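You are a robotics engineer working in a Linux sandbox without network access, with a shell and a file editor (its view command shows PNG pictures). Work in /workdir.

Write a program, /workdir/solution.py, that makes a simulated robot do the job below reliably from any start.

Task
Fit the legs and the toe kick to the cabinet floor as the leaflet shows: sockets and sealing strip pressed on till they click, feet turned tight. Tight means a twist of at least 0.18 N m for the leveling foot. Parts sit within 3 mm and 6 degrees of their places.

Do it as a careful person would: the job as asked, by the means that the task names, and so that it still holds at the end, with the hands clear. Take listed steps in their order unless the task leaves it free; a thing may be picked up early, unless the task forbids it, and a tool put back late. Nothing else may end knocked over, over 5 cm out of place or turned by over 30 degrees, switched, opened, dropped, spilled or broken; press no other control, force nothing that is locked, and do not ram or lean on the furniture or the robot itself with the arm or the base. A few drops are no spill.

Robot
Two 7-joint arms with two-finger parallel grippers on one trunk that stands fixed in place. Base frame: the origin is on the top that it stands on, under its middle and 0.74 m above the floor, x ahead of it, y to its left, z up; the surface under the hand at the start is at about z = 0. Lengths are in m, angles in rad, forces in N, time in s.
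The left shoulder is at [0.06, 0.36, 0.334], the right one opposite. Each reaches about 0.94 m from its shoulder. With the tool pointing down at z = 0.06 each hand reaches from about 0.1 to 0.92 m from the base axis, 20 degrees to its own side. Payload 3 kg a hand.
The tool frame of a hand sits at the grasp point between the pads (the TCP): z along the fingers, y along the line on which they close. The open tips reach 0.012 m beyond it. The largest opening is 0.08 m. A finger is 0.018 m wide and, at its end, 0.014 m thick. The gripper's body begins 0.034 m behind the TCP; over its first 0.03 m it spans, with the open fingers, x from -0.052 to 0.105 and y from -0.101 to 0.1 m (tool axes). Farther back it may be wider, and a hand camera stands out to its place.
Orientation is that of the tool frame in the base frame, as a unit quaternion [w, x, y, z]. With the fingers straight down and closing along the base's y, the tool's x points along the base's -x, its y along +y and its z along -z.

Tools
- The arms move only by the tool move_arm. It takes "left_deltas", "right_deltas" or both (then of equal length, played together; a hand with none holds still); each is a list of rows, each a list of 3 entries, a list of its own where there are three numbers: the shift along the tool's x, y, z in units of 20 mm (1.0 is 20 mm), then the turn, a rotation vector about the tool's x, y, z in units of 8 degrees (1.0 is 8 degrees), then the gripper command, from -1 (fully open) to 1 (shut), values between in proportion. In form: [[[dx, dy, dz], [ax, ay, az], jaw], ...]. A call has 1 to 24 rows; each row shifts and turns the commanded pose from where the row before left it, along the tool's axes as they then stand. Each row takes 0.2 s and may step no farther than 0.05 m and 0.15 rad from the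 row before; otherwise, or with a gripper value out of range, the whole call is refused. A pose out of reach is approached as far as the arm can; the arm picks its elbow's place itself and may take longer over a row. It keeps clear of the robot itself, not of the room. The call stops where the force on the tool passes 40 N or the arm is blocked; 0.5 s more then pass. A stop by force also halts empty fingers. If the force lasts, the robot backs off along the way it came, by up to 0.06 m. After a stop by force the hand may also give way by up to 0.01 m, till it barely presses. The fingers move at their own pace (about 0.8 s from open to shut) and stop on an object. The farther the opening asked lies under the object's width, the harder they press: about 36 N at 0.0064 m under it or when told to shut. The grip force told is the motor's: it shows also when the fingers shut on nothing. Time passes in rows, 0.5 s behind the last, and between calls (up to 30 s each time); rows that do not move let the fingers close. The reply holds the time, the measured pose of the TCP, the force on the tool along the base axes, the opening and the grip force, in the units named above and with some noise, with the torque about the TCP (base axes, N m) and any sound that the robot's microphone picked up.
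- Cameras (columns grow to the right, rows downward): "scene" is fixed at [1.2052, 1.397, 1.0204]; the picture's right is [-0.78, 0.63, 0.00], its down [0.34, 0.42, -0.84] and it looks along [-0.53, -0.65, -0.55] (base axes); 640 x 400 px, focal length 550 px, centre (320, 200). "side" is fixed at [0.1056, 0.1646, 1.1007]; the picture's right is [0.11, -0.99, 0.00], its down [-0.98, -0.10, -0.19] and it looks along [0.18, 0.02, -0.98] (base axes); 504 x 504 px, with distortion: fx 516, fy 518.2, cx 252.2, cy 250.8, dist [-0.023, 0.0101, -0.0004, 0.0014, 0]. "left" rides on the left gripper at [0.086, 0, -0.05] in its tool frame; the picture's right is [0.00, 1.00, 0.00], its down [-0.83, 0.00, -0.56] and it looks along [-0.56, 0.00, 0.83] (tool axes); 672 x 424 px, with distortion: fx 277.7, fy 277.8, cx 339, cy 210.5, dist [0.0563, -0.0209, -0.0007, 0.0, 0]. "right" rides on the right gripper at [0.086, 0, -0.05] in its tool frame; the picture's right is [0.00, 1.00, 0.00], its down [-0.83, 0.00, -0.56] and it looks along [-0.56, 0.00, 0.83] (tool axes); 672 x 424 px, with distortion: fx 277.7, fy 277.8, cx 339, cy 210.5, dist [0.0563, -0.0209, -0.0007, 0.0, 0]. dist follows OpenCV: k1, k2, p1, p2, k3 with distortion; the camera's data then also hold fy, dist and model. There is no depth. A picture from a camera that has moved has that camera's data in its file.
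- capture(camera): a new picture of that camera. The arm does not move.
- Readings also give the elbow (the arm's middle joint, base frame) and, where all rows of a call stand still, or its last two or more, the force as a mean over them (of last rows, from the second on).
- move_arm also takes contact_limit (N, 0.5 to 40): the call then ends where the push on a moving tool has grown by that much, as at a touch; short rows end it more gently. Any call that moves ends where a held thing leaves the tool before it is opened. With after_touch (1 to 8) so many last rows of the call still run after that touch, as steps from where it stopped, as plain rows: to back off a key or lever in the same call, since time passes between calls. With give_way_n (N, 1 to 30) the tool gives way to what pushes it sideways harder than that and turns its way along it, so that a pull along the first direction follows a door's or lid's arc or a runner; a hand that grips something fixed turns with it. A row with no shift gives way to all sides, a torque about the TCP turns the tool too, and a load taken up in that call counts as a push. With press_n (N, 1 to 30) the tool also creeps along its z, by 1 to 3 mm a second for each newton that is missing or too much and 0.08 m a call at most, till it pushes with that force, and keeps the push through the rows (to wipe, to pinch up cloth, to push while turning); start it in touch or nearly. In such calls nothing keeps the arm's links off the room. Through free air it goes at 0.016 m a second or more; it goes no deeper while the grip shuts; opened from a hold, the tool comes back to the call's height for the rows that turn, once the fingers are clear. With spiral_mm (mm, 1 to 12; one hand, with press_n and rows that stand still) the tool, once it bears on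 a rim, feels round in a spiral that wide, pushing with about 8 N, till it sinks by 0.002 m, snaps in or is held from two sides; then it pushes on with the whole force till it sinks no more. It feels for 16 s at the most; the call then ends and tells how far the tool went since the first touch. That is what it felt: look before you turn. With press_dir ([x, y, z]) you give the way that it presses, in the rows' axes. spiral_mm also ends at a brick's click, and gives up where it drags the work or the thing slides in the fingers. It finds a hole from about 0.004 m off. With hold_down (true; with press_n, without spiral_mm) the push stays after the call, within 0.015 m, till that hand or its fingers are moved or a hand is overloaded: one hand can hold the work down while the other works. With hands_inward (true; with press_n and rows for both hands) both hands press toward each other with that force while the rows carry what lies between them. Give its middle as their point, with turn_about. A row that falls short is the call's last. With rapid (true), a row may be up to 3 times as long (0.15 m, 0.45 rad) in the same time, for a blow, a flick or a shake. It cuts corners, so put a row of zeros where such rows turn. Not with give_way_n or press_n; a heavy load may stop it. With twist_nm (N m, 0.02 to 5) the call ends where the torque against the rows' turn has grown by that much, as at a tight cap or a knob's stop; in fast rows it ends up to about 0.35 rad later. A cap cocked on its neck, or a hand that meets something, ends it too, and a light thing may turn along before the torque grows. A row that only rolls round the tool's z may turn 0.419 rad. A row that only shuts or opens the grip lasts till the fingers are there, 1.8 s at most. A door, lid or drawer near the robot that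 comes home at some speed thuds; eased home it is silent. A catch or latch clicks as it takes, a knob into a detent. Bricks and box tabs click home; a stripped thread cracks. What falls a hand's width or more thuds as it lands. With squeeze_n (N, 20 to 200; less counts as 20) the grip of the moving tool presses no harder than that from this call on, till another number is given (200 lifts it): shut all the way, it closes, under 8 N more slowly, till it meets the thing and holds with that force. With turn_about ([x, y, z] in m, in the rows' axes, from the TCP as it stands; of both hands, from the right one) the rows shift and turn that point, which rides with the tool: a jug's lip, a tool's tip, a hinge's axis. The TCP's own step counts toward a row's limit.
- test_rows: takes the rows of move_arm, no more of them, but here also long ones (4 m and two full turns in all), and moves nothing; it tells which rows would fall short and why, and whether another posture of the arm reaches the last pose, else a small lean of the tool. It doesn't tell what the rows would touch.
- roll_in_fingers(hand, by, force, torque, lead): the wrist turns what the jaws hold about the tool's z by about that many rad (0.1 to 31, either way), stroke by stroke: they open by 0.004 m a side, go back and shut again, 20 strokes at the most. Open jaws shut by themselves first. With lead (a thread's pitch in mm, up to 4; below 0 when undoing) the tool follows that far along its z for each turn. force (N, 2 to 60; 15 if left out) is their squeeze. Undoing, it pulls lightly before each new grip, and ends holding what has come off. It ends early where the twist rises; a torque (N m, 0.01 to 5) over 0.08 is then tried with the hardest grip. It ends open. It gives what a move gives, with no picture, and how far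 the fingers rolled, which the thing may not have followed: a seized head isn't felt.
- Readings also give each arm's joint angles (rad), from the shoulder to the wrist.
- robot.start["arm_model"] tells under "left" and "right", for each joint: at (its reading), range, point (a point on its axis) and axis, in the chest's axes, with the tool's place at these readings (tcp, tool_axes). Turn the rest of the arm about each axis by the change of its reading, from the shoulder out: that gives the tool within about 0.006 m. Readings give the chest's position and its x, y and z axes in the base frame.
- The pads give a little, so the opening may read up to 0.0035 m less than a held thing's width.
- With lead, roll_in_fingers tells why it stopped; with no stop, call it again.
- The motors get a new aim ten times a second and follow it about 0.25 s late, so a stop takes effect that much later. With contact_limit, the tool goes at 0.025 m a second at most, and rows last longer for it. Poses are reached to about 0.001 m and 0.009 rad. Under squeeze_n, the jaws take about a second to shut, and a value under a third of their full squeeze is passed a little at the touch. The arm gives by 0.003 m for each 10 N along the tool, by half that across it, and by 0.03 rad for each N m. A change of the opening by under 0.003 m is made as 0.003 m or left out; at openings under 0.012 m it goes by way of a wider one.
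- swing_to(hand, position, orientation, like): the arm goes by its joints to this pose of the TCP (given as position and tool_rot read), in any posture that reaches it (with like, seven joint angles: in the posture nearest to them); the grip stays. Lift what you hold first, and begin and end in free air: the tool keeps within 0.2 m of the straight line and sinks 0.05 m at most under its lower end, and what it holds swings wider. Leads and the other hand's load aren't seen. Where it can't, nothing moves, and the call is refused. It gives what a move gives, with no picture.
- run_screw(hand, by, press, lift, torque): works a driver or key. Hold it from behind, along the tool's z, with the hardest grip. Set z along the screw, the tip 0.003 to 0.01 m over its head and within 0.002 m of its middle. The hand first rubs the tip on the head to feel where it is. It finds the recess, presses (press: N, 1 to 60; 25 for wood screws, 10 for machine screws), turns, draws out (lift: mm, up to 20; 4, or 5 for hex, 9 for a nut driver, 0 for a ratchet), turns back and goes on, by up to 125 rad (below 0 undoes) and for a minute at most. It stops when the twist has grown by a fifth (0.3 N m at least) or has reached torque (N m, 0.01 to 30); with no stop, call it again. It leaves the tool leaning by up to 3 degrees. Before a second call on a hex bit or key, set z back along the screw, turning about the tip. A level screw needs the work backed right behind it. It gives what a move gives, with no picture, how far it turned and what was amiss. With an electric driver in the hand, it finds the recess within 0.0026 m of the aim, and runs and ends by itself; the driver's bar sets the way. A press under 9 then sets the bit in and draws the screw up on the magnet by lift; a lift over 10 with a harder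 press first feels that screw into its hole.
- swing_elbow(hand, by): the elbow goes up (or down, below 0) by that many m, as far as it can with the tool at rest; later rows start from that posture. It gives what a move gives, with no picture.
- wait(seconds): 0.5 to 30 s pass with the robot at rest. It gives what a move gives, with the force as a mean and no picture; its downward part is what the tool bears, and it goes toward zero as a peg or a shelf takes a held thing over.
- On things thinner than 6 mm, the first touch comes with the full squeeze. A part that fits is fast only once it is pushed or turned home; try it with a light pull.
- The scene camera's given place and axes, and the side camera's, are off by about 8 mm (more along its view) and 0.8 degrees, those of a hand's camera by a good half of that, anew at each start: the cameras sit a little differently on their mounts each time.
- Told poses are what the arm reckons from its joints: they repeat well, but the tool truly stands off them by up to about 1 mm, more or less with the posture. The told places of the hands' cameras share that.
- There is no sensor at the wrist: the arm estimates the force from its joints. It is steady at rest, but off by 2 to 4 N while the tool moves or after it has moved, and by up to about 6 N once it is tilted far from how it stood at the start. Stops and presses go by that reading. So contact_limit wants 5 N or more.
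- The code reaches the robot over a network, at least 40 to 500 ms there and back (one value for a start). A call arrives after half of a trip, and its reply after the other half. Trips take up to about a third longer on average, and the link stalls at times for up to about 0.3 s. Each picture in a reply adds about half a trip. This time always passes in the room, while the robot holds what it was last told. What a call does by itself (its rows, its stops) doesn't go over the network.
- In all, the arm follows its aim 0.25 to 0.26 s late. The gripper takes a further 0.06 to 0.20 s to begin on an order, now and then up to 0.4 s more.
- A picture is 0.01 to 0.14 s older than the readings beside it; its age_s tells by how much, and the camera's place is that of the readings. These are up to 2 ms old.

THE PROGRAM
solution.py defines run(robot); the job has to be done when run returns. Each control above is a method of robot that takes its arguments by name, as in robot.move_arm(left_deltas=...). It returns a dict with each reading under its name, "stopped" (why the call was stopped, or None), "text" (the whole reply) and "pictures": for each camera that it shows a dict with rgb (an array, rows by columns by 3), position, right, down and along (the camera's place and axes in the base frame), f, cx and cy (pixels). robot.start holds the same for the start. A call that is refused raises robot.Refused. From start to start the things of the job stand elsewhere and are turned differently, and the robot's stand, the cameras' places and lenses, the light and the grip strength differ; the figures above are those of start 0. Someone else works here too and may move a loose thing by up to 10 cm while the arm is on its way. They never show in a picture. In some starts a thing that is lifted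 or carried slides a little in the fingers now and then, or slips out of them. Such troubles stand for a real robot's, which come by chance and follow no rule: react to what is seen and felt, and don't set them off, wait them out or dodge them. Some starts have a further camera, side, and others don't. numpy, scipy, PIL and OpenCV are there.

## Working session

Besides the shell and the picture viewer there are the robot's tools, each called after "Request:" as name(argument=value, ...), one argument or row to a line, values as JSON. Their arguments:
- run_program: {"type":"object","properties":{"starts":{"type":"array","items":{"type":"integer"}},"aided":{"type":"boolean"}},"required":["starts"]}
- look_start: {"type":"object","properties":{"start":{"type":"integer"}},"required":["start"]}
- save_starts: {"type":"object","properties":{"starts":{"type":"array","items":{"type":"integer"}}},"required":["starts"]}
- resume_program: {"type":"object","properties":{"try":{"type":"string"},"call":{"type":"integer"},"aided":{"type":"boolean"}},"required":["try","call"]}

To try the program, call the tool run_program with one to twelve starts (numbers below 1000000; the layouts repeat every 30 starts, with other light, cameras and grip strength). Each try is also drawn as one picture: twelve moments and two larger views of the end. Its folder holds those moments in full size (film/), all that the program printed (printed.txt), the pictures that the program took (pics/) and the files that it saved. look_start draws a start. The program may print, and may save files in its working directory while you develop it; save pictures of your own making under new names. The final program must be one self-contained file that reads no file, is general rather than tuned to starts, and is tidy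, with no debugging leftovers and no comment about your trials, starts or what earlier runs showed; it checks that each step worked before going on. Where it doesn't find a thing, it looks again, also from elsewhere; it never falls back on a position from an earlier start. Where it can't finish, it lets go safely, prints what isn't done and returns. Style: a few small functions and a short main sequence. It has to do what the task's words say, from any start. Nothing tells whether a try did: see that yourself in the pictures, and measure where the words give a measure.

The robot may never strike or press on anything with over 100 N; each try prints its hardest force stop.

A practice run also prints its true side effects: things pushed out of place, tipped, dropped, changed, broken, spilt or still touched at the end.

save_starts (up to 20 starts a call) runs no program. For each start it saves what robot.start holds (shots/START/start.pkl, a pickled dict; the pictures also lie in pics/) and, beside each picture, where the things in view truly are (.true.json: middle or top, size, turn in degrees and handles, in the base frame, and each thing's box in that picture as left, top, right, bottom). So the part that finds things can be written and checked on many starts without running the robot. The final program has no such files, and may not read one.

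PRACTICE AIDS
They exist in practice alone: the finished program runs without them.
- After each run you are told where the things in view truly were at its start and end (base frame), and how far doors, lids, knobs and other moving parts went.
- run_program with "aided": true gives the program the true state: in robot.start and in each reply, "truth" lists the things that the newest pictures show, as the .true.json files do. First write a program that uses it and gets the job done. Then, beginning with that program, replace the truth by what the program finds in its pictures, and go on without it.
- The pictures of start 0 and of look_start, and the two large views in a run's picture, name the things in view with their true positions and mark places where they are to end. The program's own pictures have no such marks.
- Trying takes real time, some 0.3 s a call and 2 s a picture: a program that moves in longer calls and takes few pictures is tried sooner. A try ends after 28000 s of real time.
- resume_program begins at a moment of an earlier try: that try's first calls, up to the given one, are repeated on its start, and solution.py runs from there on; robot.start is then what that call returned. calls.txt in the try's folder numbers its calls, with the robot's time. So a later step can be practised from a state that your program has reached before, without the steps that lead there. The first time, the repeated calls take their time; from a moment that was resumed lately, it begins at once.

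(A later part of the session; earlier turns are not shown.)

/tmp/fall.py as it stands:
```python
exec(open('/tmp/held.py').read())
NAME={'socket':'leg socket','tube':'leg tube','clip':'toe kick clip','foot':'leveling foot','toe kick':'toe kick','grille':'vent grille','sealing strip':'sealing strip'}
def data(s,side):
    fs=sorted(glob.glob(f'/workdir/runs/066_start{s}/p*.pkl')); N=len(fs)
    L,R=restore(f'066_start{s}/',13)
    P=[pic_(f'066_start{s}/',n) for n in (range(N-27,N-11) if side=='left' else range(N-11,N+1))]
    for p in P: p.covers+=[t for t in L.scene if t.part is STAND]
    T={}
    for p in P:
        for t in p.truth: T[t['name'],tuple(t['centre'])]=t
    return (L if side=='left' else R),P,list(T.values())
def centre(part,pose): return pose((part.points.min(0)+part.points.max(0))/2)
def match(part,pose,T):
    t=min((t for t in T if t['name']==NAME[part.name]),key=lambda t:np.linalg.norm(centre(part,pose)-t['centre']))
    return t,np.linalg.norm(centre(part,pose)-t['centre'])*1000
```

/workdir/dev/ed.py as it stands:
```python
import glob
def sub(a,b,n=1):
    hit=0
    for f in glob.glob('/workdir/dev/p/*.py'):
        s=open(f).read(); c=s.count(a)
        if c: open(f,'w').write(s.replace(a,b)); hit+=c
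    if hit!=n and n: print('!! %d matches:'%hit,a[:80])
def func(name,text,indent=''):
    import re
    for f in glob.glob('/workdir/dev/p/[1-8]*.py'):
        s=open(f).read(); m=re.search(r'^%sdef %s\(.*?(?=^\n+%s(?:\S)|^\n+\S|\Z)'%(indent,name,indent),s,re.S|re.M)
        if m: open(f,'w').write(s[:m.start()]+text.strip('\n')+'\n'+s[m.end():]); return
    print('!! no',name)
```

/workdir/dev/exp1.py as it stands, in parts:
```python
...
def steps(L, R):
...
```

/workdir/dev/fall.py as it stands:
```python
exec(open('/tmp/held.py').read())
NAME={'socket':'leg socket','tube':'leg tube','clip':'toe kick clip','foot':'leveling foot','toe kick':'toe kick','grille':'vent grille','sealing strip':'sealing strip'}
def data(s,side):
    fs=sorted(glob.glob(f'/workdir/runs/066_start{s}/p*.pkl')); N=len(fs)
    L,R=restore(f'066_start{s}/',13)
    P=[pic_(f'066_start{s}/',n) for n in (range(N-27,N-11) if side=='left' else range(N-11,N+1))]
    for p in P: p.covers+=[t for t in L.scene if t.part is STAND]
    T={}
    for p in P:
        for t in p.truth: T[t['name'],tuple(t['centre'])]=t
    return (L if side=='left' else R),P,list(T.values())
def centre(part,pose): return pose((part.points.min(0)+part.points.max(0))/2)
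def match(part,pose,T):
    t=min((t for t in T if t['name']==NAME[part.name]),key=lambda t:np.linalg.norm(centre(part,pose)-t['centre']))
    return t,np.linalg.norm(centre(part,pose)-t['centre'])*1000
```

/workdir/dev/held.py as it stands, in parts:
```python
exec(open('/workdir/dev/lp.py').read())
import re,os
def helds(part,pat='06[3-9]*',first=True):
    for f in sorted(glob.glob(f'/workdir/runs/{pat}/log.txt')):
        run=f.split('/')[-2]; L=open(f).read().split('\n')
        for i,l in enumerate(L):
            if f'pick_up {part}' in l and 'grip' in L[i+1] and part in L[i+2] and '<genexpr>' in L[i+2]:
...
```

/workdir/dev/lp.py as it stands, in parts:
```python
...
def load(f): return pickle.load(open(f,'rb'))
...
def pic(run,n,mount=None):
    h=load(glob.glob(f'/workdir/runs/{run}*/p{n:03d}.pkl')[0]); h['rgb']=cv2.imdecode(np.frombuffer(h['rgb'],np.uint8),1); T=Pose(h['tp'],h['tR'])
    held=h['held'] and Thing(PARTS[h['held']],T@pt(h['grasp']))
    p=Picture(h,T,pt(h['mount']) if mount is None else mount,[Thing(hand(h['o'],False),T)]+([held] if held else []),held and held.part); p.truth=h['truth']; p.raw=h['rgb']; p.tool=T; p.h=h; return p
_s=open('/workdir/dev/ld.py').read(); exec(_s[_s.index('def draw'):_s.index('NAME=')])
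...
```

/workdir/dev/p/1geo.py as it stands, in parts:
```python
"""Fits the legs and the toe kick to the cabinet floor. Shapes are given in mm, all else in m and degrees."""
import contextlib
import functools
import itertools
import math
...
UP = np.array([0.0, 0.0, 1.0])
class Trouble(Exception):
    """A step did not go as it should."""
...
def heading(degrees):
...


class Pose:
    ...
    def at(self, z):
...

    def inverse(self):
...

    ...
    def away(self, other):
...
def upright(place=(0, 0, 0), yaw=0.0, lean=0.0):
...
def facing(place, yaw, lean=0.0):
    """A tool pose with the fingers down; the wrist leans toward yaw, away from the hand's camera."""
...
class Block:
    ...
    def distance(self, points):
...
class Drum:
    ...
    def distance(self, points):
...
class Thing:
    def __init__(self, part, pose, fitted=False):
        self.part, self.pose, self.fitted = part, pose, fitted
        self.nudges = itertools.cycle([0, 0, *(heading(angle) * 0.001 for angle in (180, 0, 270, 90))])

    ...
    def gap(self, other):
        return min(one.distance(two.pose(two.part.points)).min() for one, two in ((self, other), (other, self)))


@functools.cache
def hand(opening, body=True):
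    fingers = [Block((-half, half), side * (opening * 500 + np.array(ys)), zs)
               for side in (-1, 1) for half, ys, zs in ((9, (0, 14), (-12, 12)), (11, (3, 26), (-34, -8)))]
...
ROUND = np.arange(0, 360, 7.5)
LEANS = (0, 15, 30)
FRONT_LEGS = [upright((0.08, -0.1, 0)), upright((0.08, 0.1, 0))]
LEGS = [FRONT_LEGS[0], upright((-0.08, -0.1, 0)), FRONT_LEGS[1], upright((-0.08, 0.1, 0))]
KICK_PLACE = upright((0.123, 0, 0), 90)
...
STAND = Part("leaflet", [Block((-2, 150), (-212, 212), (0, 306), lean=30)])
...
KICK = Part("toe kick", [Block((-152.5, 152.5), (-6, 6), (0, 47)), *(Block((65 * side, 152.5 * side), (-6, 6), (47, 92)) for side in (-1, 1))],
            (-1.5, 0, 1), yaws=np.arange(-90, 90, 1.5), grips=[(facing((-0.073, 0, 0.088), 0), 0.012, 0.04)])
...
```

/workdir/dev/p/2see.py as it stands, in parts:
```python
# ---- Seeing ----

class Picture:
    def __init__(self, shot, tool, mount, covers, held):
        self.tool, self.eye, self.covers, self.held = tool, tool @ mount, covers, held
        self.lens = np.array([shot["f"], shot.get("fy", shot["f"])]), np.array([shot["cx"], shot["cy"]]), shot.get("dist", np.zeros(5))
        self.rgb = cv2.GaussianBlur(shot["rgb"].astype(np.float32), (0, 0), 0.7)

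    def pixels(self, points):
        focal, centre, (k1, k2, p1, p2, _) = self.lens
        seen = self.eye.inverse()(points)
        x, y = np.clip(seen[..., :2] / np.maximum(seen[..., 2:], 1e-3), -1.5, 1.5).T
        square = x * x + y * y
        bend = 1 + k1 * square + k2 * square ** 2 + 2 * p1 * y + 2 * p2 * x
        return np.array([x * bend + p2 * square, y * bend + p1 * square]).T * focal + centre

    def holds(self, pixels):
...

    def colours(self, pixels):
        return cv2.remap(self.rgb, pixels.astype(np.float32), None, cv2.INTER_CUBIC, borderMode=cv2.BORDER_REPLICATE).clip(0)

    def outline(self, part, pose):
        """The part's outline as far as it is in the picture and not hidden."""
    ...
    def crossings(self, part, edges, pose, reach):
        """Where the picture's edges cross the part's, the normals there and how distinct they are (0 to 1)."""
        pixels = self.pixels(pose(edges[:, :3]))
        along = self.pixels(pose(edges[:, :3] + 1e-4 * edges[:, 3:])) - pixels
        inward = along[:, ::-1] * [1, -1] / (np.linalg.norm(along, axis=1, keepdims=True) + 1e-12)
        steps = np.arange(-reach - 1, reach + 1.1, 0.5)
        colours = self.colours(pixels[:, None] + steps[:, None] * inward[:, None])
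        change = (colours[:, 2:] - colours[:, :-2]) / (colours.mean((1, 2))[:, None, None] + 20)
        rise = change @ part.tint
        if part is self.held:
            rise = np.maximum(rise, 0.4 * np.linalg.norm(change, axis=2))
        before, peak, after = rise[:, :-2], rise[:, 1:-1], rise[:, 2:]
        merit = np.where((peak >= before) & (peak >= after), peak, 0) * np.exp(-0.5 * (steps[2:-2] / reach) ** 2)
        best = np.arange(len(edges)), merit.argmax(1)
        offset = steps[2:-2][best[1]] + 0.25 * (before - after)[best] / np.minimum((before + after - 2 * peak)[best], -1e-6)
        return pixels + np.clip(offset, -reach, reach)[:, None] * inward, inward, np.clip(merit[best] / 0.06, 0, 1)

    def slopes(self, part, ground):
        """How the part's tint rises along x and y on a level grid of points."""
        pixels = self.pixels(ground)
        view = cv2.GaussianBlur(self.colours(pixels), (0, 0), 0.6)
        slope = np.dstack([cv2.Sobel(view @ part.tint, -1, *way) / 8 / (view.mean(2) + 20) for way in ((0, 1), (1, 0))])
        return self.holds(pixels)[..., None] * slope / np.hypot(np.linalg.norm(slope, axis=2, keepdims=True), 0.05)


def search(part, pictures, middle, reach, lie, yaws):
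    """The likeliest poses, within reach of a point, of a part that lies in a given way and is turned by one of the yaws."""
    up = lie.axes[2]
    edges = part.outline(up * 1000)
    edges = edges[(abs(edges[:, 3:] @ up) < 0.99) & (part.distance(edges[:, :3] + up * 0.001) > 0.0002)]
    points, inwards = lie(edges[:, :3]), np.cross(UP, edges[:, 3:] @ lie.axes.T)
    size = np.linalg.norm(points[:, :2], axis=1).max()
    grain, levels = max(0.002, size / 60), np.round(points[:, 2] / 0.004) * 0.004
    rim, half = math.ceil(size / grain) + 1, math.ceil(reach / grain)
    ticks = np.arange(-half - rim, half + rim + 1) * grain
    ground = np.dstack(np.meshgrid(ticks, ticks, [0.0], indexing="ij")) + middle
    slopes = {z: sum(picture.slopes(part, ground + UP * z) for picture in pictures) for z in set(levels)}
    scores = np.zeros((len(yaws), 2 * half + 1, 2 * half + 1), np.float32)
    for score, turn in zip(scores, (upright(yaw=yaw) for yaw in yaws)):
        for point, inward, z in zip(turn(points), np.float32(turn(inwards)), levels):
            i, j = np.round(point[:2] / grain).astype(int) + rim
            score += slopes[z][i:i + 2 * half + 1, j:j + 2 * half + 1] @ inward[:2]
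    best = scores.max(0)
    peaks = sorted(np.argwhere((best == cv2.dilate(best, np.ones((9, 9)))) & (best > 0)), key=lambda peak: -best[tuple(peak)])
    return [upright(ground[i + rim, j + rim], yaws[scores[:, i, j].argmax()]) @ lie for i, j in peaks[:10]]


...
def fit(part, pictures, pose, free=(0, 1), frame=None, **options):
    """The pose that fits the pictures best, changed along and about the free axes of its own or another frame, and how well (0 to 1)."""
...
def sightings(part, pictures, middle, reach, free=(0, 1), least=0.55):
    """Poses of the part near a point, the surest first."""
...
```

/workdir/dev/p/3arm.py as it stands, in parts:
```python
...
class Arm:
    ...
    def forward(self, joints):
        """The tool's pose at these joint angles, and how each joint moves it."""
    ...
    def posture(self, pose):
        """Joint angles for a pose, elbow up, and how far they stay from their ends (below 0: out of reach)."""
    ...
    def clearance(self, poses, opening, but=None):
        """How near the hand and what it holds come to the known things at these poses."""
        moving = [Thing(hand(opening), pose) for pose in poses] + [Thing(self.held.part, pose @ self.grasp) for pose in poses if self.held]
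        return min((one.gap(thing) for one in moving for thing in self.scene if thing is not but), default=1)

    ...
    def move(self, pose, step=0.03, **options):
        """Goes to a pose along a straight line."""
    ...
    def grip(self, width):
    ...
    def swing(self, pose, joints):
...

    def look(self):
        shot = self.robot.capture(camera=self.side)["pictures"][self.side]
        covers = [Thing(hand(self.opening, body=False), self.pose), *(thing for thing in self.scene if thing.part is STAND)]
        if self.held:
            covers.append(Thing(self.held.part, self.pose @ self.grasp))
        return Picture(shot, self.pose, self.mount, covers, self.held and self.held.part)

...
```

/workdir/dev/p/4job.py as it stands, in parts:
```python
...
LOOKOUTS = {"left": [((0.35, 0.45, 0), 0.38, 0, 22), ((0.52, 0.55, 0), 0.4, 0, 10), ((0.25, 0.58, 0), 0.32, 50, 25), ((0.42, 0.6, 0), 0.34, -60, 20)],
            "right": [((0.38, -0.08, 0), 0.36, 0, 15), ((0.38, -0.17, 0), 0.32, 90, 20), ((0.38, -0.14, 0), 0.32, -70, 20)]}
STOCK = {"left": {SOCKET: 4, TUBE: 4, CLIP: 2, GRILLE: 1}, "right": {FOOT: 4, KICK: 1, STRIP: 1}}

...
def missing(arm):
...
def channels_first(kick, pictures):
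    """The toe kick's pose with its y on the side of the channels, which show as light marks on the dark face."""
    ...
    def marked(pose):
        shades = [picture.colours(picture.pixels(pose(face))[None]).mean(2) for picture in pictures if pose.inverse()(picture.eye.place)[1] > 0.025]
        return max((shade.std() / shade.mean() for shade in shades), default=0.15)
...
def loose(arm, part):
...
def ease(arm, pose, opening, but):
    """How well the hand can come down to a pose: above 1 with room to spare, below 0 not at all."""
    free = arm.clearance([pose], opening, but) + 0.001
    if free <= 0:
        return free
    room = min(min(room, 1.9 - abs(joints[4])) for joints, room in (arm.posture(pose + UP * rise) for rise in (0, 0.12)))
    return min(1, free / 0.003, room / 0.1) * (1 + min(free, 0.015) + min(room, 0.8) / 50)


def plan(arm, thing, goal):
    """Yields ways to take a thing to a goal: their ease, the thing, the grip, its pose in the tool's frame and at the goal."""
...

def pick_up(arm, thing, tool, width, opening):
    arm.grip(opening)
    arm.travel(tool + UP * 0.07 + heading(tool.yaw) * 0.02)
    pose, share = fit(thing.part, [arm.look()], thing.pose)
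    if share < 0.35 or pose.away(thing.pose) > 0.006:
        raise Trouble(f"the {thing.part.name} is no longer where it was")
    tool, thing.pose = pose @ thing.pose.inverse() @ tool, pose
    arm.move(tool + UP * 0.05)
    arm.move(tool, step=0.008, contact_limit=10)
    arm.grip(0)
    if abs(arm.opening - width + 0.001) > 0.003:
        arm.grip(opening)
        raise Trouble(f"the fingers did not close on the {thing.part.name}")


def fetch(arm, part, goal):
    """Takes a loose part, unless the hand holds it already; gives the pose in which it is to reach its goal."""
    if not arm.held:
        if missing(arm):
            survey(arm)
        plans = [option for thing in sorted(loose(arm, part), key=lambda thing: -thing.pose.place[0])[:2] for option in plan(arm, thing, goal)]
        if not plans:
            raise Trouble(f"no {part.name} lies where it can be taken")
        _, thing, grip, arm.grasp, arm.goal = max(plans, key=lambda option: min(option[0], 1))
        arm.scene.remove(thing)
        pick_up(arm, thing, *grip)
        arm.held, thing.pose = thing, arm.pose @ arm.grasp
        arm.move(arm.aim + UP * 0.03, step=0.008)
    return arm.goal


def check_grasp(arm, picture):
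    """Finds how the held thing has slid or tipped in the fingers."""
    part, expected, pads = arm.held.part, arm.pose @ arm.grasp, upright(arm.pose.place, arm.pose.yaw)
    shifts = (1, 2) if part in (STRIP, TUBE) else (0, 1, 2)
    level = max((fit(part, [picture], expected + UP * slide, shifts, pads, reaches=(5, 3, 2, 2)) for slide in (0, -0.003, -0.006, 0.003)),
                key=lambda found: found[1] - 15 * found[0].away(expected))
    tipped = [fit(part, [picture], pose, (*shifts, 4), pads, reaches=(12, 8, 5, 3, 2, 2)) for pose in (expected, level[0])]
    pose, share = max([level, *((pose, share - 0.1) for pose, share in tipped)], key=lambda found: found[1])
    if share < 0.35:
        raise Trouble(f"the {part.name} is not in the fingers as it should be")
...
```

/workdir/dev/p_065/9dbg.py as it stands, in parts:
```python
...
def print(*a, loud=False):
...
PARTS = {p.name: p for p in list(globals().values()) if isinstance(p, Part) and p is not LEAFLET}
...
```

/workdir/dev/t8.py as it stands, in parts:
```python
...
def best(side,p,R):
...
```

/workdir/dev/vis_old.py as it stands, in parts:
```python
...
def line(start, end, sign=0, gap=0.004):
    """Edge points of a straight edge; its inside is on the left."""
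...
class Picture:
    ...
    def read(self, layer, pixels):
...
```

View /tmp/m.png

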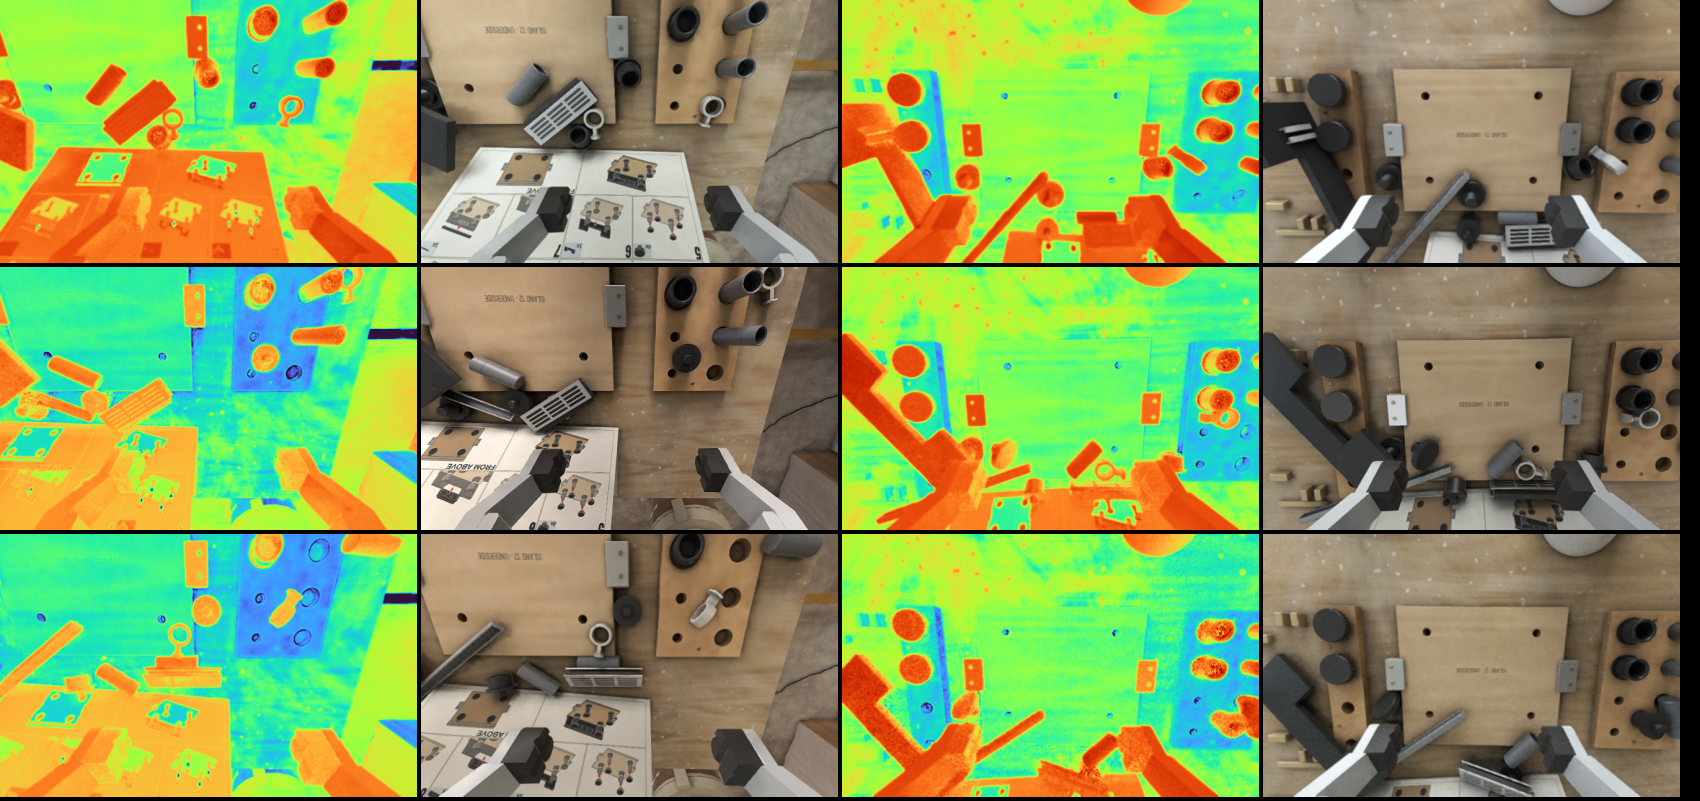

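```bash
cd /workdir/dev; python3 - <<'E'
from ed import *
sub("import contextlib\n","import contextlib\nimport copy\n")
sub('''    def pixels(self, points):''','''    def shadowless(self):
        """The picture in hues alone, in which the grey parts stand out from the wood even in the shade."""
        twin = copy.copy(self)
        twin.rgb = 120 * ((self.rgb + 6) / (self.rgb.mean(2, keepdims=True) + 6)) ** 2
        return twin

    def pixels(self, points):''')
sub('''    peaks = sorted(np.argwhere((best == cv2.dilate(best, np.ones((9, 9)))) & (best > 0)), key=lambda peak: -best[tuple(peak)])
    return [upright(ground[i + rim, j + rim], yaws[scores[:, i, j].argmax()]) @ lie for i, j in peaks[:10]]
''','''    return [upright(ground[i + rim, j + rim], yaws[scores[:, i, j].argmax()]) @ lie for i, j in peaks(scores.max(0))[:10]]
''')
sub("    best = scores.max(0)\n","")
sub('''def search(part, pictures''','''def peaks(scores):
    """The cells that beat all round them, the best first."""
    return sorted(np.argwhere((scores == cv2.dilate(scores, np.ones((9, 9)))) & (scores > 0)), key=lambda peak: -scores[tuple(peak)])


def search(part, pictures''')
s=open('p/2see.py').read().rstrip('\n')
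s+='''


def strays(pictures, known):
    """Places over the table where all pictures show something grey that is not known, the likeliest first."""
    ground = np.dstack(np.meshgrid(np.arange(0.05, 0.7, 0.004), np.arange(-0.3, 0.67, 0.004), [0.021]))
    views = [(picture.shadowless(), picture.pixels(ground)) for picture in pictures]
    greys = np.sort([np.where(picture.holds(pixels), picture.colours(pixels) @ (-1, 0, 1), np.inf) for picture, pixels in views], axis=0)
    counts = np.isfinite(greys[1]) & (np.min([thing.distance(ground) for thing in known], 0) > 0.002)
    grey = np.where(counts, greys[0] - np.median(greys[0, counts]), 0).clip(0)
    return [ground[i, j] for i, j in peaks(cv2.GaussianBlur(grey ** 2, (0, 0), 2.5))]


def lying(part, pictures, point):
    """The pose of a part that has fallen near a point, and how well it fits."""
    hues = [picture.shadowless() for picture in pictures]
    poses = [pose for lie in LIES for top in (0, 0.017)
             for pose in search(part, hues, point * (1, 1, 0) + UP * (top - lie(part.points)[:, 2].min()), 0.05, lie, ROUND)[:2]]
    found = sorted((fit(part, hues, pose, range(5)) for pose in poses), key=lambda found: -found[1])
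    return max((fit(part, hues + pictures, pose, range(5), reaches=(3, 2, 1.5)) for pose, _ in found[:8]), key=lambda found: found[1])


'''
open('p/2see.py','w').write(s)
sub("LEANS = (0, 15, 30)\n","LEANS = (0, 15, 30)\nLIES = [upright(lean=lean) @ upright(yaw=90) for lean in (0, 35, 60, 95, 140, 180, -95)]\n")
E
cat > /tmp/a.py <<'E'
exec(open('/tmp/fall.py').read())
for s in (4,5,6,9,10,13,41):
    arm,P,T=data(s,'left'); P=[p for i,p in enumerate(P) if i%4 in (1,2)]
    known=list(arm.scene)
    t0=time.time(); S=strays(P,known); r=[]
    for q in S[:14]:
        t=min(T,key=lambda t:np.linalg.norm((np.array(t['centre'])-q)[:2])); d=np.linalg.norm((np.array(t['centre'])-q)[:2])
        r.append('%s%d'%(t['name'].split()[-1],d*1000) if d<0.035 else str(np.round(q[:2],2)))
    print(s,'%.1f'%(time.time()-t0),*r)
E
python3 /tmp/a.py
cat > /tmp/b.py <<'E'
exec(open('/tmp/fall.py').read())
out=pickle.load(open(f'/tmp/true{sys.argv[1]}.pkl','rb')); cur=None
for s,side,name,t,(pl,ax),sh0 in out:
    if cur!=(s,side): arm,P,T=data(s,side); cur=(s,side)
    part=PARTS[name]; c=np.array(t['centre']); Q=sorted((p for p in P if p.holds(p.pixels(c)) and any(u['centre']==t['centre'] for u in p.truth)),key=lambda p:np.linalg.norm(p.eye.place[:2]-c[:2]))[:5]
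    t0=time.time(); pose,sh=lying(part,Q,c+[0.005,-0.005,0]); ang=np.degrees(np.arccos(np.clip(pose.axes[:,2]@ax[:,2],-1,1)))
    print(s,name,t['centre'],t['tilt'],'-> %.2f'%sh,np.round((centre(part,pose)-c)*1000),'t%.0f'%pose.tilt,'ang %.0f'%ang,'%.0fs'%(time.time()-t0),'' if ang<15 else 'BAD',flush=True)
E
(python3 /tmp/b.py 9 > /tmp/o9.txt 2>&1 &) ; python3 /tmp/b.py 4; sleep 60; cat /tmp/o9.txt
```

```text
4 0.2 kick34 [ 0.47 -0.11] grille32 foot12 foot16 foot15 [0.49 0.21] [ 0.59 -0.07] socket18 tube8 [0.12 0.35] socket7 [0.55 0.44] [0.54 0.13]
5 0.1 tube10 grille29 foot4 foot7 foot16 socket2 [ 0.29 -0.14] foot20 [0.54 0.06] socket2 clip13 [ 0.55 -0.04] kick27 clip20
6 0.1 [ 0.25 -0.12] foot34 foot28 [ 0.44 -0.02] foot5 [0.52 0.1 ] tube3 socket1 [ 0.42 -0.1 ] tube4 clip32 grille29 socket4 [0.32 0.04]
9 0.1 [ 0.27 -0.16] [ 0.33 -0.15] [ 0.43 -0.04] tube14 foot18 [ 0.55 -0.13] [ 0.53 -0.09] foot16 socket4 [0.47 0.1 ] [0.12 0.35] grille17 socket2 tube2
10 0.1 [ 0.37 -0.24] [ 0.42 -0.17] foot20 tube17 [ 0.51 -0.04] tube21 tube12 foot16 [0.52 0.03] socket3 socket4 foot16 foot3 [0.57 0.27]
13 0.1 [ 0.36 -0.2 ] kick29 [ 0.52 -0.08] [0.55 0.18] tube10 grille17 foot16 foot7 foot17 tube24 [0.5  0.04] socket5 foot5 [0.57 0.11]
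41 0.1 [ 0.27 -0.11] [ 0.36 -0.11] [ 0.41 -0.1 ] [ 0.49 -0.06] tube8 grille19 foot33 grille23 [0.52 0.11] socket4 [ 0.7  -0.21] tube11 socket5 [ 0.64 -0.12]
4 socket [0.396, 0.373, 0.02] 33 -> 0.55 [-1. -1.  1.] t37 ang 2 7s 
4 socket [0.516, 0.279, 0.02] 33 -> 0.47 [-3. -0. -0.] t169 ang 159 7s BAD
4 tube [0.417, 0.203, 0.032] 90 -> 0.76 [-1. -1. -0.] t92 ang 1 6s 
4 foot [0.435, 0.016, 0.019] 180 -> 0.31 [-6. -6. 21.] t174 ang 2 5s 
4 foot [0.486, 0.018, 0.018] 55 -> 0.30 [-50. -11.   2.] t43 ang 39 5s BAD
5 socket [0.396, 0.373, 0.02] 33 -> 0.52 [-1. -1.  1.] t34 ang 1 6s 
5 socket [0.525, 0.17, 0.02] 180 -> 0.44 [ 1. -0.  0.] t169 ang 14 6s 
5 tube [0.502, 0.266, 0.014] 90 -> 0.49 [-0.  1.  5.] t79 ang 171 6s BAD
5 clip [0.381, 0.419, 0.026] 93 -> 0.58 [-4.  1.  6.] t87 ang 164 9s BAD
5 clip [0.559, 0.429, 0.019] 41 -> 0.60 [-1. -1. -1.] t156 ang 169 8s BAD
5 foot [0.448, 0.176, 0.037] 180 -> 0.64 [-1.  0. -3.] t175 ang 7 5s 
5 foot [0.421, 0.015, 0.019] 180 -> 0.69 [-1.  0. -0.] t176 ang 4 5s 
6 socket [0.425, 0.476, 0.035] 180 -> 0.64 [ 0. -1. -2.] t179 ang 2 6s 
6 socket [0.507, 0.162, 0.02] 180 -> 0.44 [1. 0. 0.] t174 ang 20 6s BAD
6 tube [0.391, 0.552, 0.04] 25 -> 0.61 [-1. -0.  2.] t24 ang 2 6s 
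6 tube [0.451, 0.148, 0.032] 90 -> 0.67 [-0.  1. -1.] t91 ang 2 6s 
6 foot [0.522, 0.033, 0.019] 180 -> 0.47 [ 11.   5. -19.] t61 ang 121 5s BAD
6 foot [0.494, -0.056, 0.039] 180 -> 0.66 [ -4.  -0. -22.] t15 ang 167 5s BAD
9 socket [0.45, 0.399, 0.023] 101 -> 0.47 [-1.  1.  1.] t101 ang 1 7s 
9 socket [0.504, 0.139, 0.03] 143 -> 0.50 [ 1.  0. -1.] t145 ang 2 7s 
9 tube [0.415, 0.598, 0.023] 105 -> 0.73 [-1.  0.  1.] t109 ang 2 6s 
9 tube [0.436, 0.234, 0.032] 90 -> 0.75 [-0.  0. -0.] t92 ang 0 6s 
9 foot [0.417, 0.079, 0.036] 57 -> 0.58 [-0.  0. -1.] t58 ang 1 5s 
9 foot [0.426, 0.014, 0.019] 180 -> 0.35 [ 4.  6. 17.] t148 ang 32 5s BAD
10 socket [0.409, 0.372, 0.02] 180 -> 0.61 [ 0. -1.  0.] t176 ang 6 6s 
10 socket [0.546, 0.132, 0.023] 102 -> 0.40 [1. 0. 1.] t148 ang 56 7s BAD
10 tube [0.32, 0.608, 0.022] 103 -> 0.60 [ 0. -0.  0.] t106 ang 1 7s 
10 tube [0.538, 0.201, 0.014] 90 -> 0.38 [-2.  0.  2.] t85 ang 167 6s BAD
10 tube [0.502, 0.317, 0.014] 90 -> 0.29 [-9.  6. 23.] t133 ang 129 6s BAD
10 clip [0.406, 0.494, 0.031] 90 -> 0.65 [1. 2. 1.] t90 ang 2 10s 
10 foot [0.282, -0.008, 0.018] 55 -> 0.73 [ 50. -49.   7.] t18 ang 67 5s BAD
10 foot [0.563, -0.1, 0.019] 180 -> 0.36 [-1. -0. -2.] t176 ang 6 5s 
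13 socket [0.426, 0.505, 0.035] 180 -> 0.61 [ 1. -1. -3.] t177 ang 1 6s 
13 socket [0.547, 0.258, 0.02] 180 -> 0.34 [ 5. -1.  4.] t163 ang 31 6s BAD
13 tube [0.415, 0.549, 0.029] 89 -> 0.53 [-2.  0.  9.] t123 ang 149 6s BAD
13 tube [0.487, 0.276, 0.032] 81 -> 0.43 [ 1. -1. -2.] t73 ang 10 6s 
13 foot [0.472, 0.012, 0.019] 180 -> 0.50 [ -6.   1. -15.] t18 ang 165 5s BAD
13 foot [0.409, 0.021, 0.018] 55 -> 0.54 [ 60. -15.  -2.] t148 ang 154 4s BAD
41 socket [0.446, 0.378, 0.02] 33 -> 0.57 [ 1. -2.  2.] t170 ang 139 6s BAD
41 socket [0.514, 0.166, 0.023] 102 -> 0.39 [-3. -2.  2.] t143 ang 90 6s BAD
41 tube [0.382, 0.512, 0.029] 89 -> 0.62 [-0. -1.  0.] t97 ang 176 6s BAD
41 tube [0.425, 0.219, 0.032] 90 -> 0.76 [-0.  0. -1.] t90 ang 179 5s BAD
41 foot [0.517, 0.012, 0.019] 180 -> 0.33 [62. 58. -4.] t30 ang 158 5s BAD
```

```bash
cd /workdir/dev; python3 - <<'E'
from ed import *
sub("import contextlib\nimport copy\n","import contextlib\n")
s=open('p/2see.py').read()
a=s.index('    def shadowless'); b=s.index('    def pixels'); s=s[:a]+s[b:]
s=s.replace('''class Picture:
    def __init__(self, shot, tool, mount, covers, held):
''','''class Picture:
    """A hand camera's picture. Its hues, in which grey parts stand out from wood even in the shade, serve to find fallen things."""

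    def __init__(self, shot, tool, mount, covers, held, hues):
''')
s=s.replace('''        self.rgb = cv2.GaussianBlur(shot["rgb"].astype(np.float32), (0, 0), 0.7)
''','''        self.rgb = cv2.GaussianBlur(shot["rgb"].astype(np.float32), (0, 0), 0.7)
        self.hues = 120 * ((self.rgb + 6) / (self.rgb.mean(2, keepdims=True) + 6)) ** 2
        self.layers = [self.hues, self.rgb] if hues else [self.rgb]
''')
s=s.replace('''    def colours(self, pixels):
        return cv2.remap(self.rgb, pixels.astype(np.float32), None, cv2.INTER_CUBIC, borderMode=cv2.BORDER_REPLICATE).clip(0)

''','')
s=s.replace('''# ---- Seeing ----

''','''# ---- Seeing ----

def sample(layer, pixels):
    return cv2.remap(layer, pixels.astype(np.float32), None, cv2.INTER_CUBIC, borderMode=cv2.BORDER_REPLICATE).clip(0)


''')
s=s.replace('''        colours = self.colours(pixels[:, None] + steps[:, None] * inward[:, None])
        change = (colours[:, 2:] - colours[:, :-2]) / (colours.mean((1, 2))[:, None, None] + 20)
        rise = change @ part.tint
        if part is self.held:
            rise = np.maximum(rise, 0.4 * np.linalg.norm(change, axis=2))
''','''        colours = np.array([sample(layer, pixels[:, None] + steps[:, None] * inward[:, None]) for layer in self.layers])
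        change = (colours[:, :, 2:] - colours[:, :, :-2]) / (colours.mean((2, 3), keepdims=True) + 20)
        rise = (change @ part.tint).max(0)
        if part is self.held:
            rise = np.maximum(rise, 0.4 * np.linalg.norm(change[-1], axis=2))
''')
s=s.replace("cv2.GaussianBlur(self.colours(pixels), (0, 0), 0.6)","cv2.GaussianBlur(sample(self.layers[0], pixels), (0, 0), 0.6)")
a=s.index('def strays')
s=s[:a]+'''def strays(pictures, known):
    """Places over the table where all pictures show something grey that is not known, the likeliest first."""
    ground = np.dstack(np.meshgrid(np.arange(0.05, 0.7, 0.004), np.arange(-0.3, 0.67, 0.004), [0.021]))
    views = [(picture, picture.pixels(ground)) for picture in pictures]
    greys = np.sort([np.where(picture.holds(pixels), sample(picture.hues, pixels) @ (-1, 0, 1), np.inf) for picture, pixels in views], axis=0)
    counts = np.isfinite(greys[1]) & (np.min([thing.distance(ground) for thing in known], 0) > 0.002)
    grey = np.where(counts, greys[0] - np.median(greys[0, counts]), 0).clip(0)
    return [ground[i, j] for i, j in peaks(cv2.GaussianBlur(grey ** 2, (0, 0), 2.5))]


def lying(part, pictures, point, known):
    """The pose of a part that has fallen near a point among known things, and how well it fits."""
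    found = [fit(part, pictures, pose, range(5)) for lie in LIES for top in (0, 0.017)
             for pose in search(part, pictures, point * (1, 1, 0) + UP * (top - lie(part.points)[:, 2].min()), 0.04, lie, ROUND)[:2]]
    return max(((pose, share) for pose, share in found if Thing(part, pose).room(known) > -0.004), key=lambda found: found[1], default=(None, 0))


'''
open('p/2see.py','w').write(s)
sub("picture.colours(picture.pixels(pose(face))[None])","sample(picture.rgb, picture.pixels(pose(face))[None])")
sub('''        return min(one.distance(two.pose(two.part.points)).min() for one, two in ((self, other), (other, self)))
''','''        return min(one.distance(two.pose(two.part.points)).min() for one, two in ((self, other), (other, self)))

    def room(self, others=()):
        """How near it comes to the table and to other things."""
        return min([self.pose(self.part.points)[:, 2].min(), *map(self.gap, others)])
''')
sub('''        return min((one.gap(thing) for one in moving for thing in self.scene if thing is not but), default=1)''',
    '''        return min(one.room(thing for thing in self.scene if thing is not but) for one in moving)''')
sub('''    def __init__(self, part, pose, fitted=False):
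        self.part, self.pose, self.fitted = part, pose, fitted
''','''    def __init__(self, part, pose, fitted=False, fallen=False):
        self.part, self.pose, self.fitted, self.fallen = part, pose, fitted, fallen
''')
func('travel','''
    def route(self, start, end):
        """Joint angles to swing through between two poses; a load is kept near the straight line."""
        first, last = (self.posture(one)[0] for one in (start, end))
        count = 1 + max(abs(last - first)[0] > 1.8, int(start.away(end) / 0.15) if self.held else 0)
        stops = np.linspace(first, last, count + 1)
        for joints, place in zip(stops, np.linspace(start.place, end.place, count + 1)):
            for _ in range(4 if self.held else 0):
                pose, rates = self.forward(joints)
                joints += np.linalg.lstsq(rates, np.r_[place - pose.place, 0, 0, 0], rcond=0.02)[0]
        return stops

    def travel(self, pose):
        """Goes up, over all known things and down to a pose; a load is carried low."""
        for height in np.arange(0.07 if self.held else 0.16 if self.scene else 0.34, 0.35, 0.03):
            start, end = (one.at(max(one.z, height)) for one in (self.aim, pose))
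            stops = self.route(start, end)
            way = [self.forward(joints)[0] for pair in itertools.pairwise(stops) for joints in np.linspace(*pair, 10)]
            if self.clearance(way, self.opening) > 0.025:
                break
        if start.z > self.aim.z:
            self.move(start)
        for joints in stops[1:-1]:
            self.swing(self.forward(joints)[0], joints)
        self.swing(end, stops[-1])
        if end.z > pose.z:
            self.move(pose)
''','    ')
s=open('p/3arm.py').read()
a=s.index('    def look(self)')
s=s[:a]+'''    def look(self, hues=False):
        shot = self.robot.capture(camera=self.side)["pictures"][self.side]
        covers = [Thing(hand(self.opening, body=False), self.pose), *(thing for thing in self.scene if thing.part is STAND)]
        if self.held:
            covers.append(Thing(self.held.part, self.pose @ self.grasp))
        return Picture(shot, self.pose, self.mount, covers, self.held and self.held.part, hues)

    def outlook(self, point, distance, yaw, lean):
        """The pose from which to see a point from so far away, or farther where something is in the hand's way."""
        poses = (facing(point, yaw, lean) @ Pose((0.42 * far - 0.086, 0, 0.05 - 0.907 * far)) for far in itertools.count(distance, 0.03))
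        return next(pose for pose in poses if self.clearance([pose], self.opening) > 0.025)

    def view(self, *outlook, hues=False):
        self.travel(self.outlook(*outlook))
        return self.look(hues)


'''
open('p/3arm.py','w').write(s)
sub('''STOCK = {''','''OVERVIEWS = [((0.4, 0.2, 0), 0.42, 0, 20), ((0.3, 0.15, 0), 0.4, 70, 25), ((0.4, 0.15, 0), 0.4, 180, 15)]
CLEARINGS = [(0, 0, 0), (0, 0.09, 0), (0, -0.09, 0), (-0.07, 0, 0), (0.07, 0, 0)]
STOCK = {''')
func('survey','''
def inspect(arm, point):
    """Looks from all sides whether a missing part lies near a point, and enters it in the scene."""
    arm.grip(0.08)
    outlooks = [(point, 0.22, yaw, -15) for yaw in range(0, 360, 60)]
    pictures = [arm.view(*outlook, hues=True) for outlook in outlooks if arm.posture(arm.outlook(*outlook))[1] > 0.1]
    near = [thing for thing in arm.scene if thing.distance(point) < 0.12]
    for picture in pictures:
        picture.covers += near
    for part in missing(arm) if pictures else ():
        pose, share = lying(part, pictures, point, near)
        if share > 0.5:
            arm.scene.append(Thing(part, pose, fallen=True))
            return


def survey(arm):
    """Looks over the arm's side of the table and enters the loose parts in the scene; looks farther while some are missing."""
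    arm.grip(0.08)
    for turn in (0, 30, -30):
        pictures = [arm.view(point, distance, yaw + turn, lean) for point, distance, yaw, lean in LOOKOUTS[arm.side]]
        arm.scene[:] = [thing for thing in arm.scene if thing.fitted or thing.part not in STOCK[arm.side]]
        for part in STOCK[arm.side]:
            for pose in sightings(part, pictures, (0.4, 0.5 if arm.side == "left" else -0.1, part.rest), 0.3):
                if part in missing(arm) and all(Thing(part, pose).gap(thing) > -0.003 for thing in arm.scene if thing.part.grips):
                    arm.scene.append(Thing(part, channels_first(pose, pictures) if part is KICK else pose))
        if missing(arm):
            for point in strays(pictures + [arm.view(*outlook) for outlook in OVERVIEWS], arm.scene)[:2]:
                if missing(arm):
                    inspect(arm, point)
        if not missing(arm):
            return
''')
sub('''    free = arm.clearance([pose], opening, but) + 0.001
''','''    free = arm.clearance([pose], opening, but) + 0.001 if abs(pose.axes[2, 1]) < 0.18 else -1
''')
func('pick_up','''
def pick_up(arm, thing, tool, width, opening):
    arm.scene.remove(thing)
    arm.grip(opening)
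    arm.travel(tool + UP * 0.07 + heading(tool.yaw) * 0.02)
    pose, share = fit(thing.part, [arm.look(thing.fallen)], thing.pose, frame=upright(thing.pose.place))
    if share < 0.35 or pose.away(thing.pose) > 0.006:
        raise Trouble(f"the {thing.part.name} is no longer where it was")
    tool = pose @ thing.pose.inverse() @ tool
    arm.move(tool + UP * 0.05)
    arm.move(tool, step=0.008, contact_limit=10)
    arm.grip(0)
    if abs(arm.opening - width + 0.001) > 0.003:
        arm.grip(opening)
        raise Trouble(f"the fingers did not close on the {thing.part.name}")
    arm.held, thing.pose = thing, arm.pose @ arm.grasp
    arm.move(arm.aim + UP * 0.03, step=0.008)


def holds(thing):
    """Yields the tool's poses in which level jaws close across a fallen thing, and the width that they hold."""
    axis = thing.pose.axes[:, 2]
    pads = np.array(list(itertools.product((-0.004, 0.004), np.arange(-0.05, 0.05, 0.0005), (-0.004, 0.002, 0.008))))
    points = [solid.middle for solid in thing.part.solids] + [thing.part.grips[0][0].place]
    for point, turn, lean in itertools.product(points, range(0, 360, 30), (-35, -25, -15, 0, 15, 30, 45, 60)):
        tool = facing(thing.pose(point), math.degrees(math.atan2(axis[1], axis[0])) + turn, lean) @ Pose((0, 0, -0.004))
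        held = pads[thing.distance(tool(pads)) < 0, 1]
        if abs(tool.axes[:, 1] @ axis) < 0.15 and len(held) and 0.015 < np.ptp(held) < 0.065:
            tool = tool @ Pose((0, (held.min() + held.max()) / 2, 0))
            if Thing(hand(round(np.ptp(held) + 0.003, 3)), tool).gap(thing) > 0:
                yield tool, np.ptp(held)


def rightings(arm, thing):
    """Yields ways to take a fallen thing and lay it on the cabinet floor: those first that leave it more upright and let it fall less."""
    options = []
    for tool, width in holds(thing):
        if ease(arm, tool, width + 0.012, thing) > 0.5:
            for lean in range(-45, 76, 15):
                down = facing((0, 0, 0), (90 if arm.side == "left" else -90) + 180 * (lean < 0), lean)
                laid = Thing(thing.part, down @ tool.inverse() @ thing.pose)
                height = max(0.001 - laid.room(), 0.004 - Thing(hand(0.08), down).room())
                options.append((laid.pose.tilt + 2000 * (height + laid.room()), tool, width, down + UP * height))
    for _, tool, width, down in sorted(options, key=lambda option: option[0]):
        for place, turn in itertools.product(CLEARINGS, (0, 30, -30, 60, -60)):
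            end = arm.floor @ upright(place, turn) @ down
            if ease(arm, end, 0.08, thing) > 1:
                yield tool, width, end


def turn_over(arm, thing):
    """Lays a fallen thing down again, nearer to upright."""
    for tool, width, end in itertools.islice(rightings(arm, thing), 1):
        arm.grasp = tool.inverse() @ thing.pose
        try:
            pick_up(arm, thing, tool, width, width + 0.012)
            arm.travel(end + UP * 0.04)
            arm.move(end, step=0.008)
        finally:
            arm.grip(0.08)
            arm.held = None
        arm.move(end + UP * 0.08, step=0.01)
        return inspect(arm, end.at(0.03).place)
    raise Trouble(f"the fallen {thing.part.name} lies where it cannot be taken")
''')
func('fetch','''
def fetch(arm, part, goal):
    """Takes a loose part, a fallen one first, unless the hand holds it already; gives the pose in which it is to reach its goal."""
    for _ in range(5):
        if arm.held:
            return arm.goal
        if missing(arm):
            survey(arm)
        fallen = [thing for thing in loose(arm, part) if thing.fallen][:1]
        things = fallen or sorted(loose(arm, part), key=lambda thing: -thing.pose.place[0])[:2]
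        plans = [option for thing in things for option in plan(arm, thing, goal)]
        if plans:
            _, thing, grip, arm.grasp, arm.goal = max(plans, key=lambda option: min(option[0], 1))
            pick_up(arm, thing, *grip)
        elif things:
            turn_over(arm, things[0])
        else:
            break
    raise Trouble(f"no {part.name} lies where it can be taken")
''')
E
grep -n "arm.view\|\.look(" p/*.py | head -20; sed -i 's/held and held.part); p.truth/held and held.part,False); p.truth/' held.py /tmp/held.py lp.py; python3 build.py None; python3 -c "exec(open('/workdir/dev/lp.py').read())"
```

```text
p/3arm.py:168:        return self.look(hues)
p/4job.py:17:        wide = arm.view(point, 0.46, yaw, 15)
p/4job.py:27:    pictures = [wide] + [arm.view(floors[0](np.array(point) * 0.06), *view) for point, *view in FLOOR_VIEWS[arm.side]]
p/4job.py:59:    pictures = [arm.view(*outlook, hues=True) for outlook in outlooks if arm.posture(arm.outlook(*outlook))[1] > 0.1]
p/4job.py:74:        pictures = [arm.view(point, distance, yaw + turn, lean) for point, distance, yaw, lean in LOOKOUTS[arm.side]]
p/4job.py:81:            for point in strays(pictures + [arm.view(*outlook) for outlook in OVERVIEWS], arm.scene)[:2]:
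p/4job.py:131:    pose, share = fit(thing.part, [arm.look(thing.fallen)], thing.pose, frame=upright(thing.pose.place))
p/4job.py:228:    picture = arm.look()
p/4job.py:371:    pictures = [arm.view(goal.at(0.11).place, 0.22, yaw, 25) for yaw in (180, 155)]
p/9dbg.py:78:            for a in (L, R): a.look(); print(ps(a.pose), a.opening, a.reply[a.side + '_joint angles'])
```

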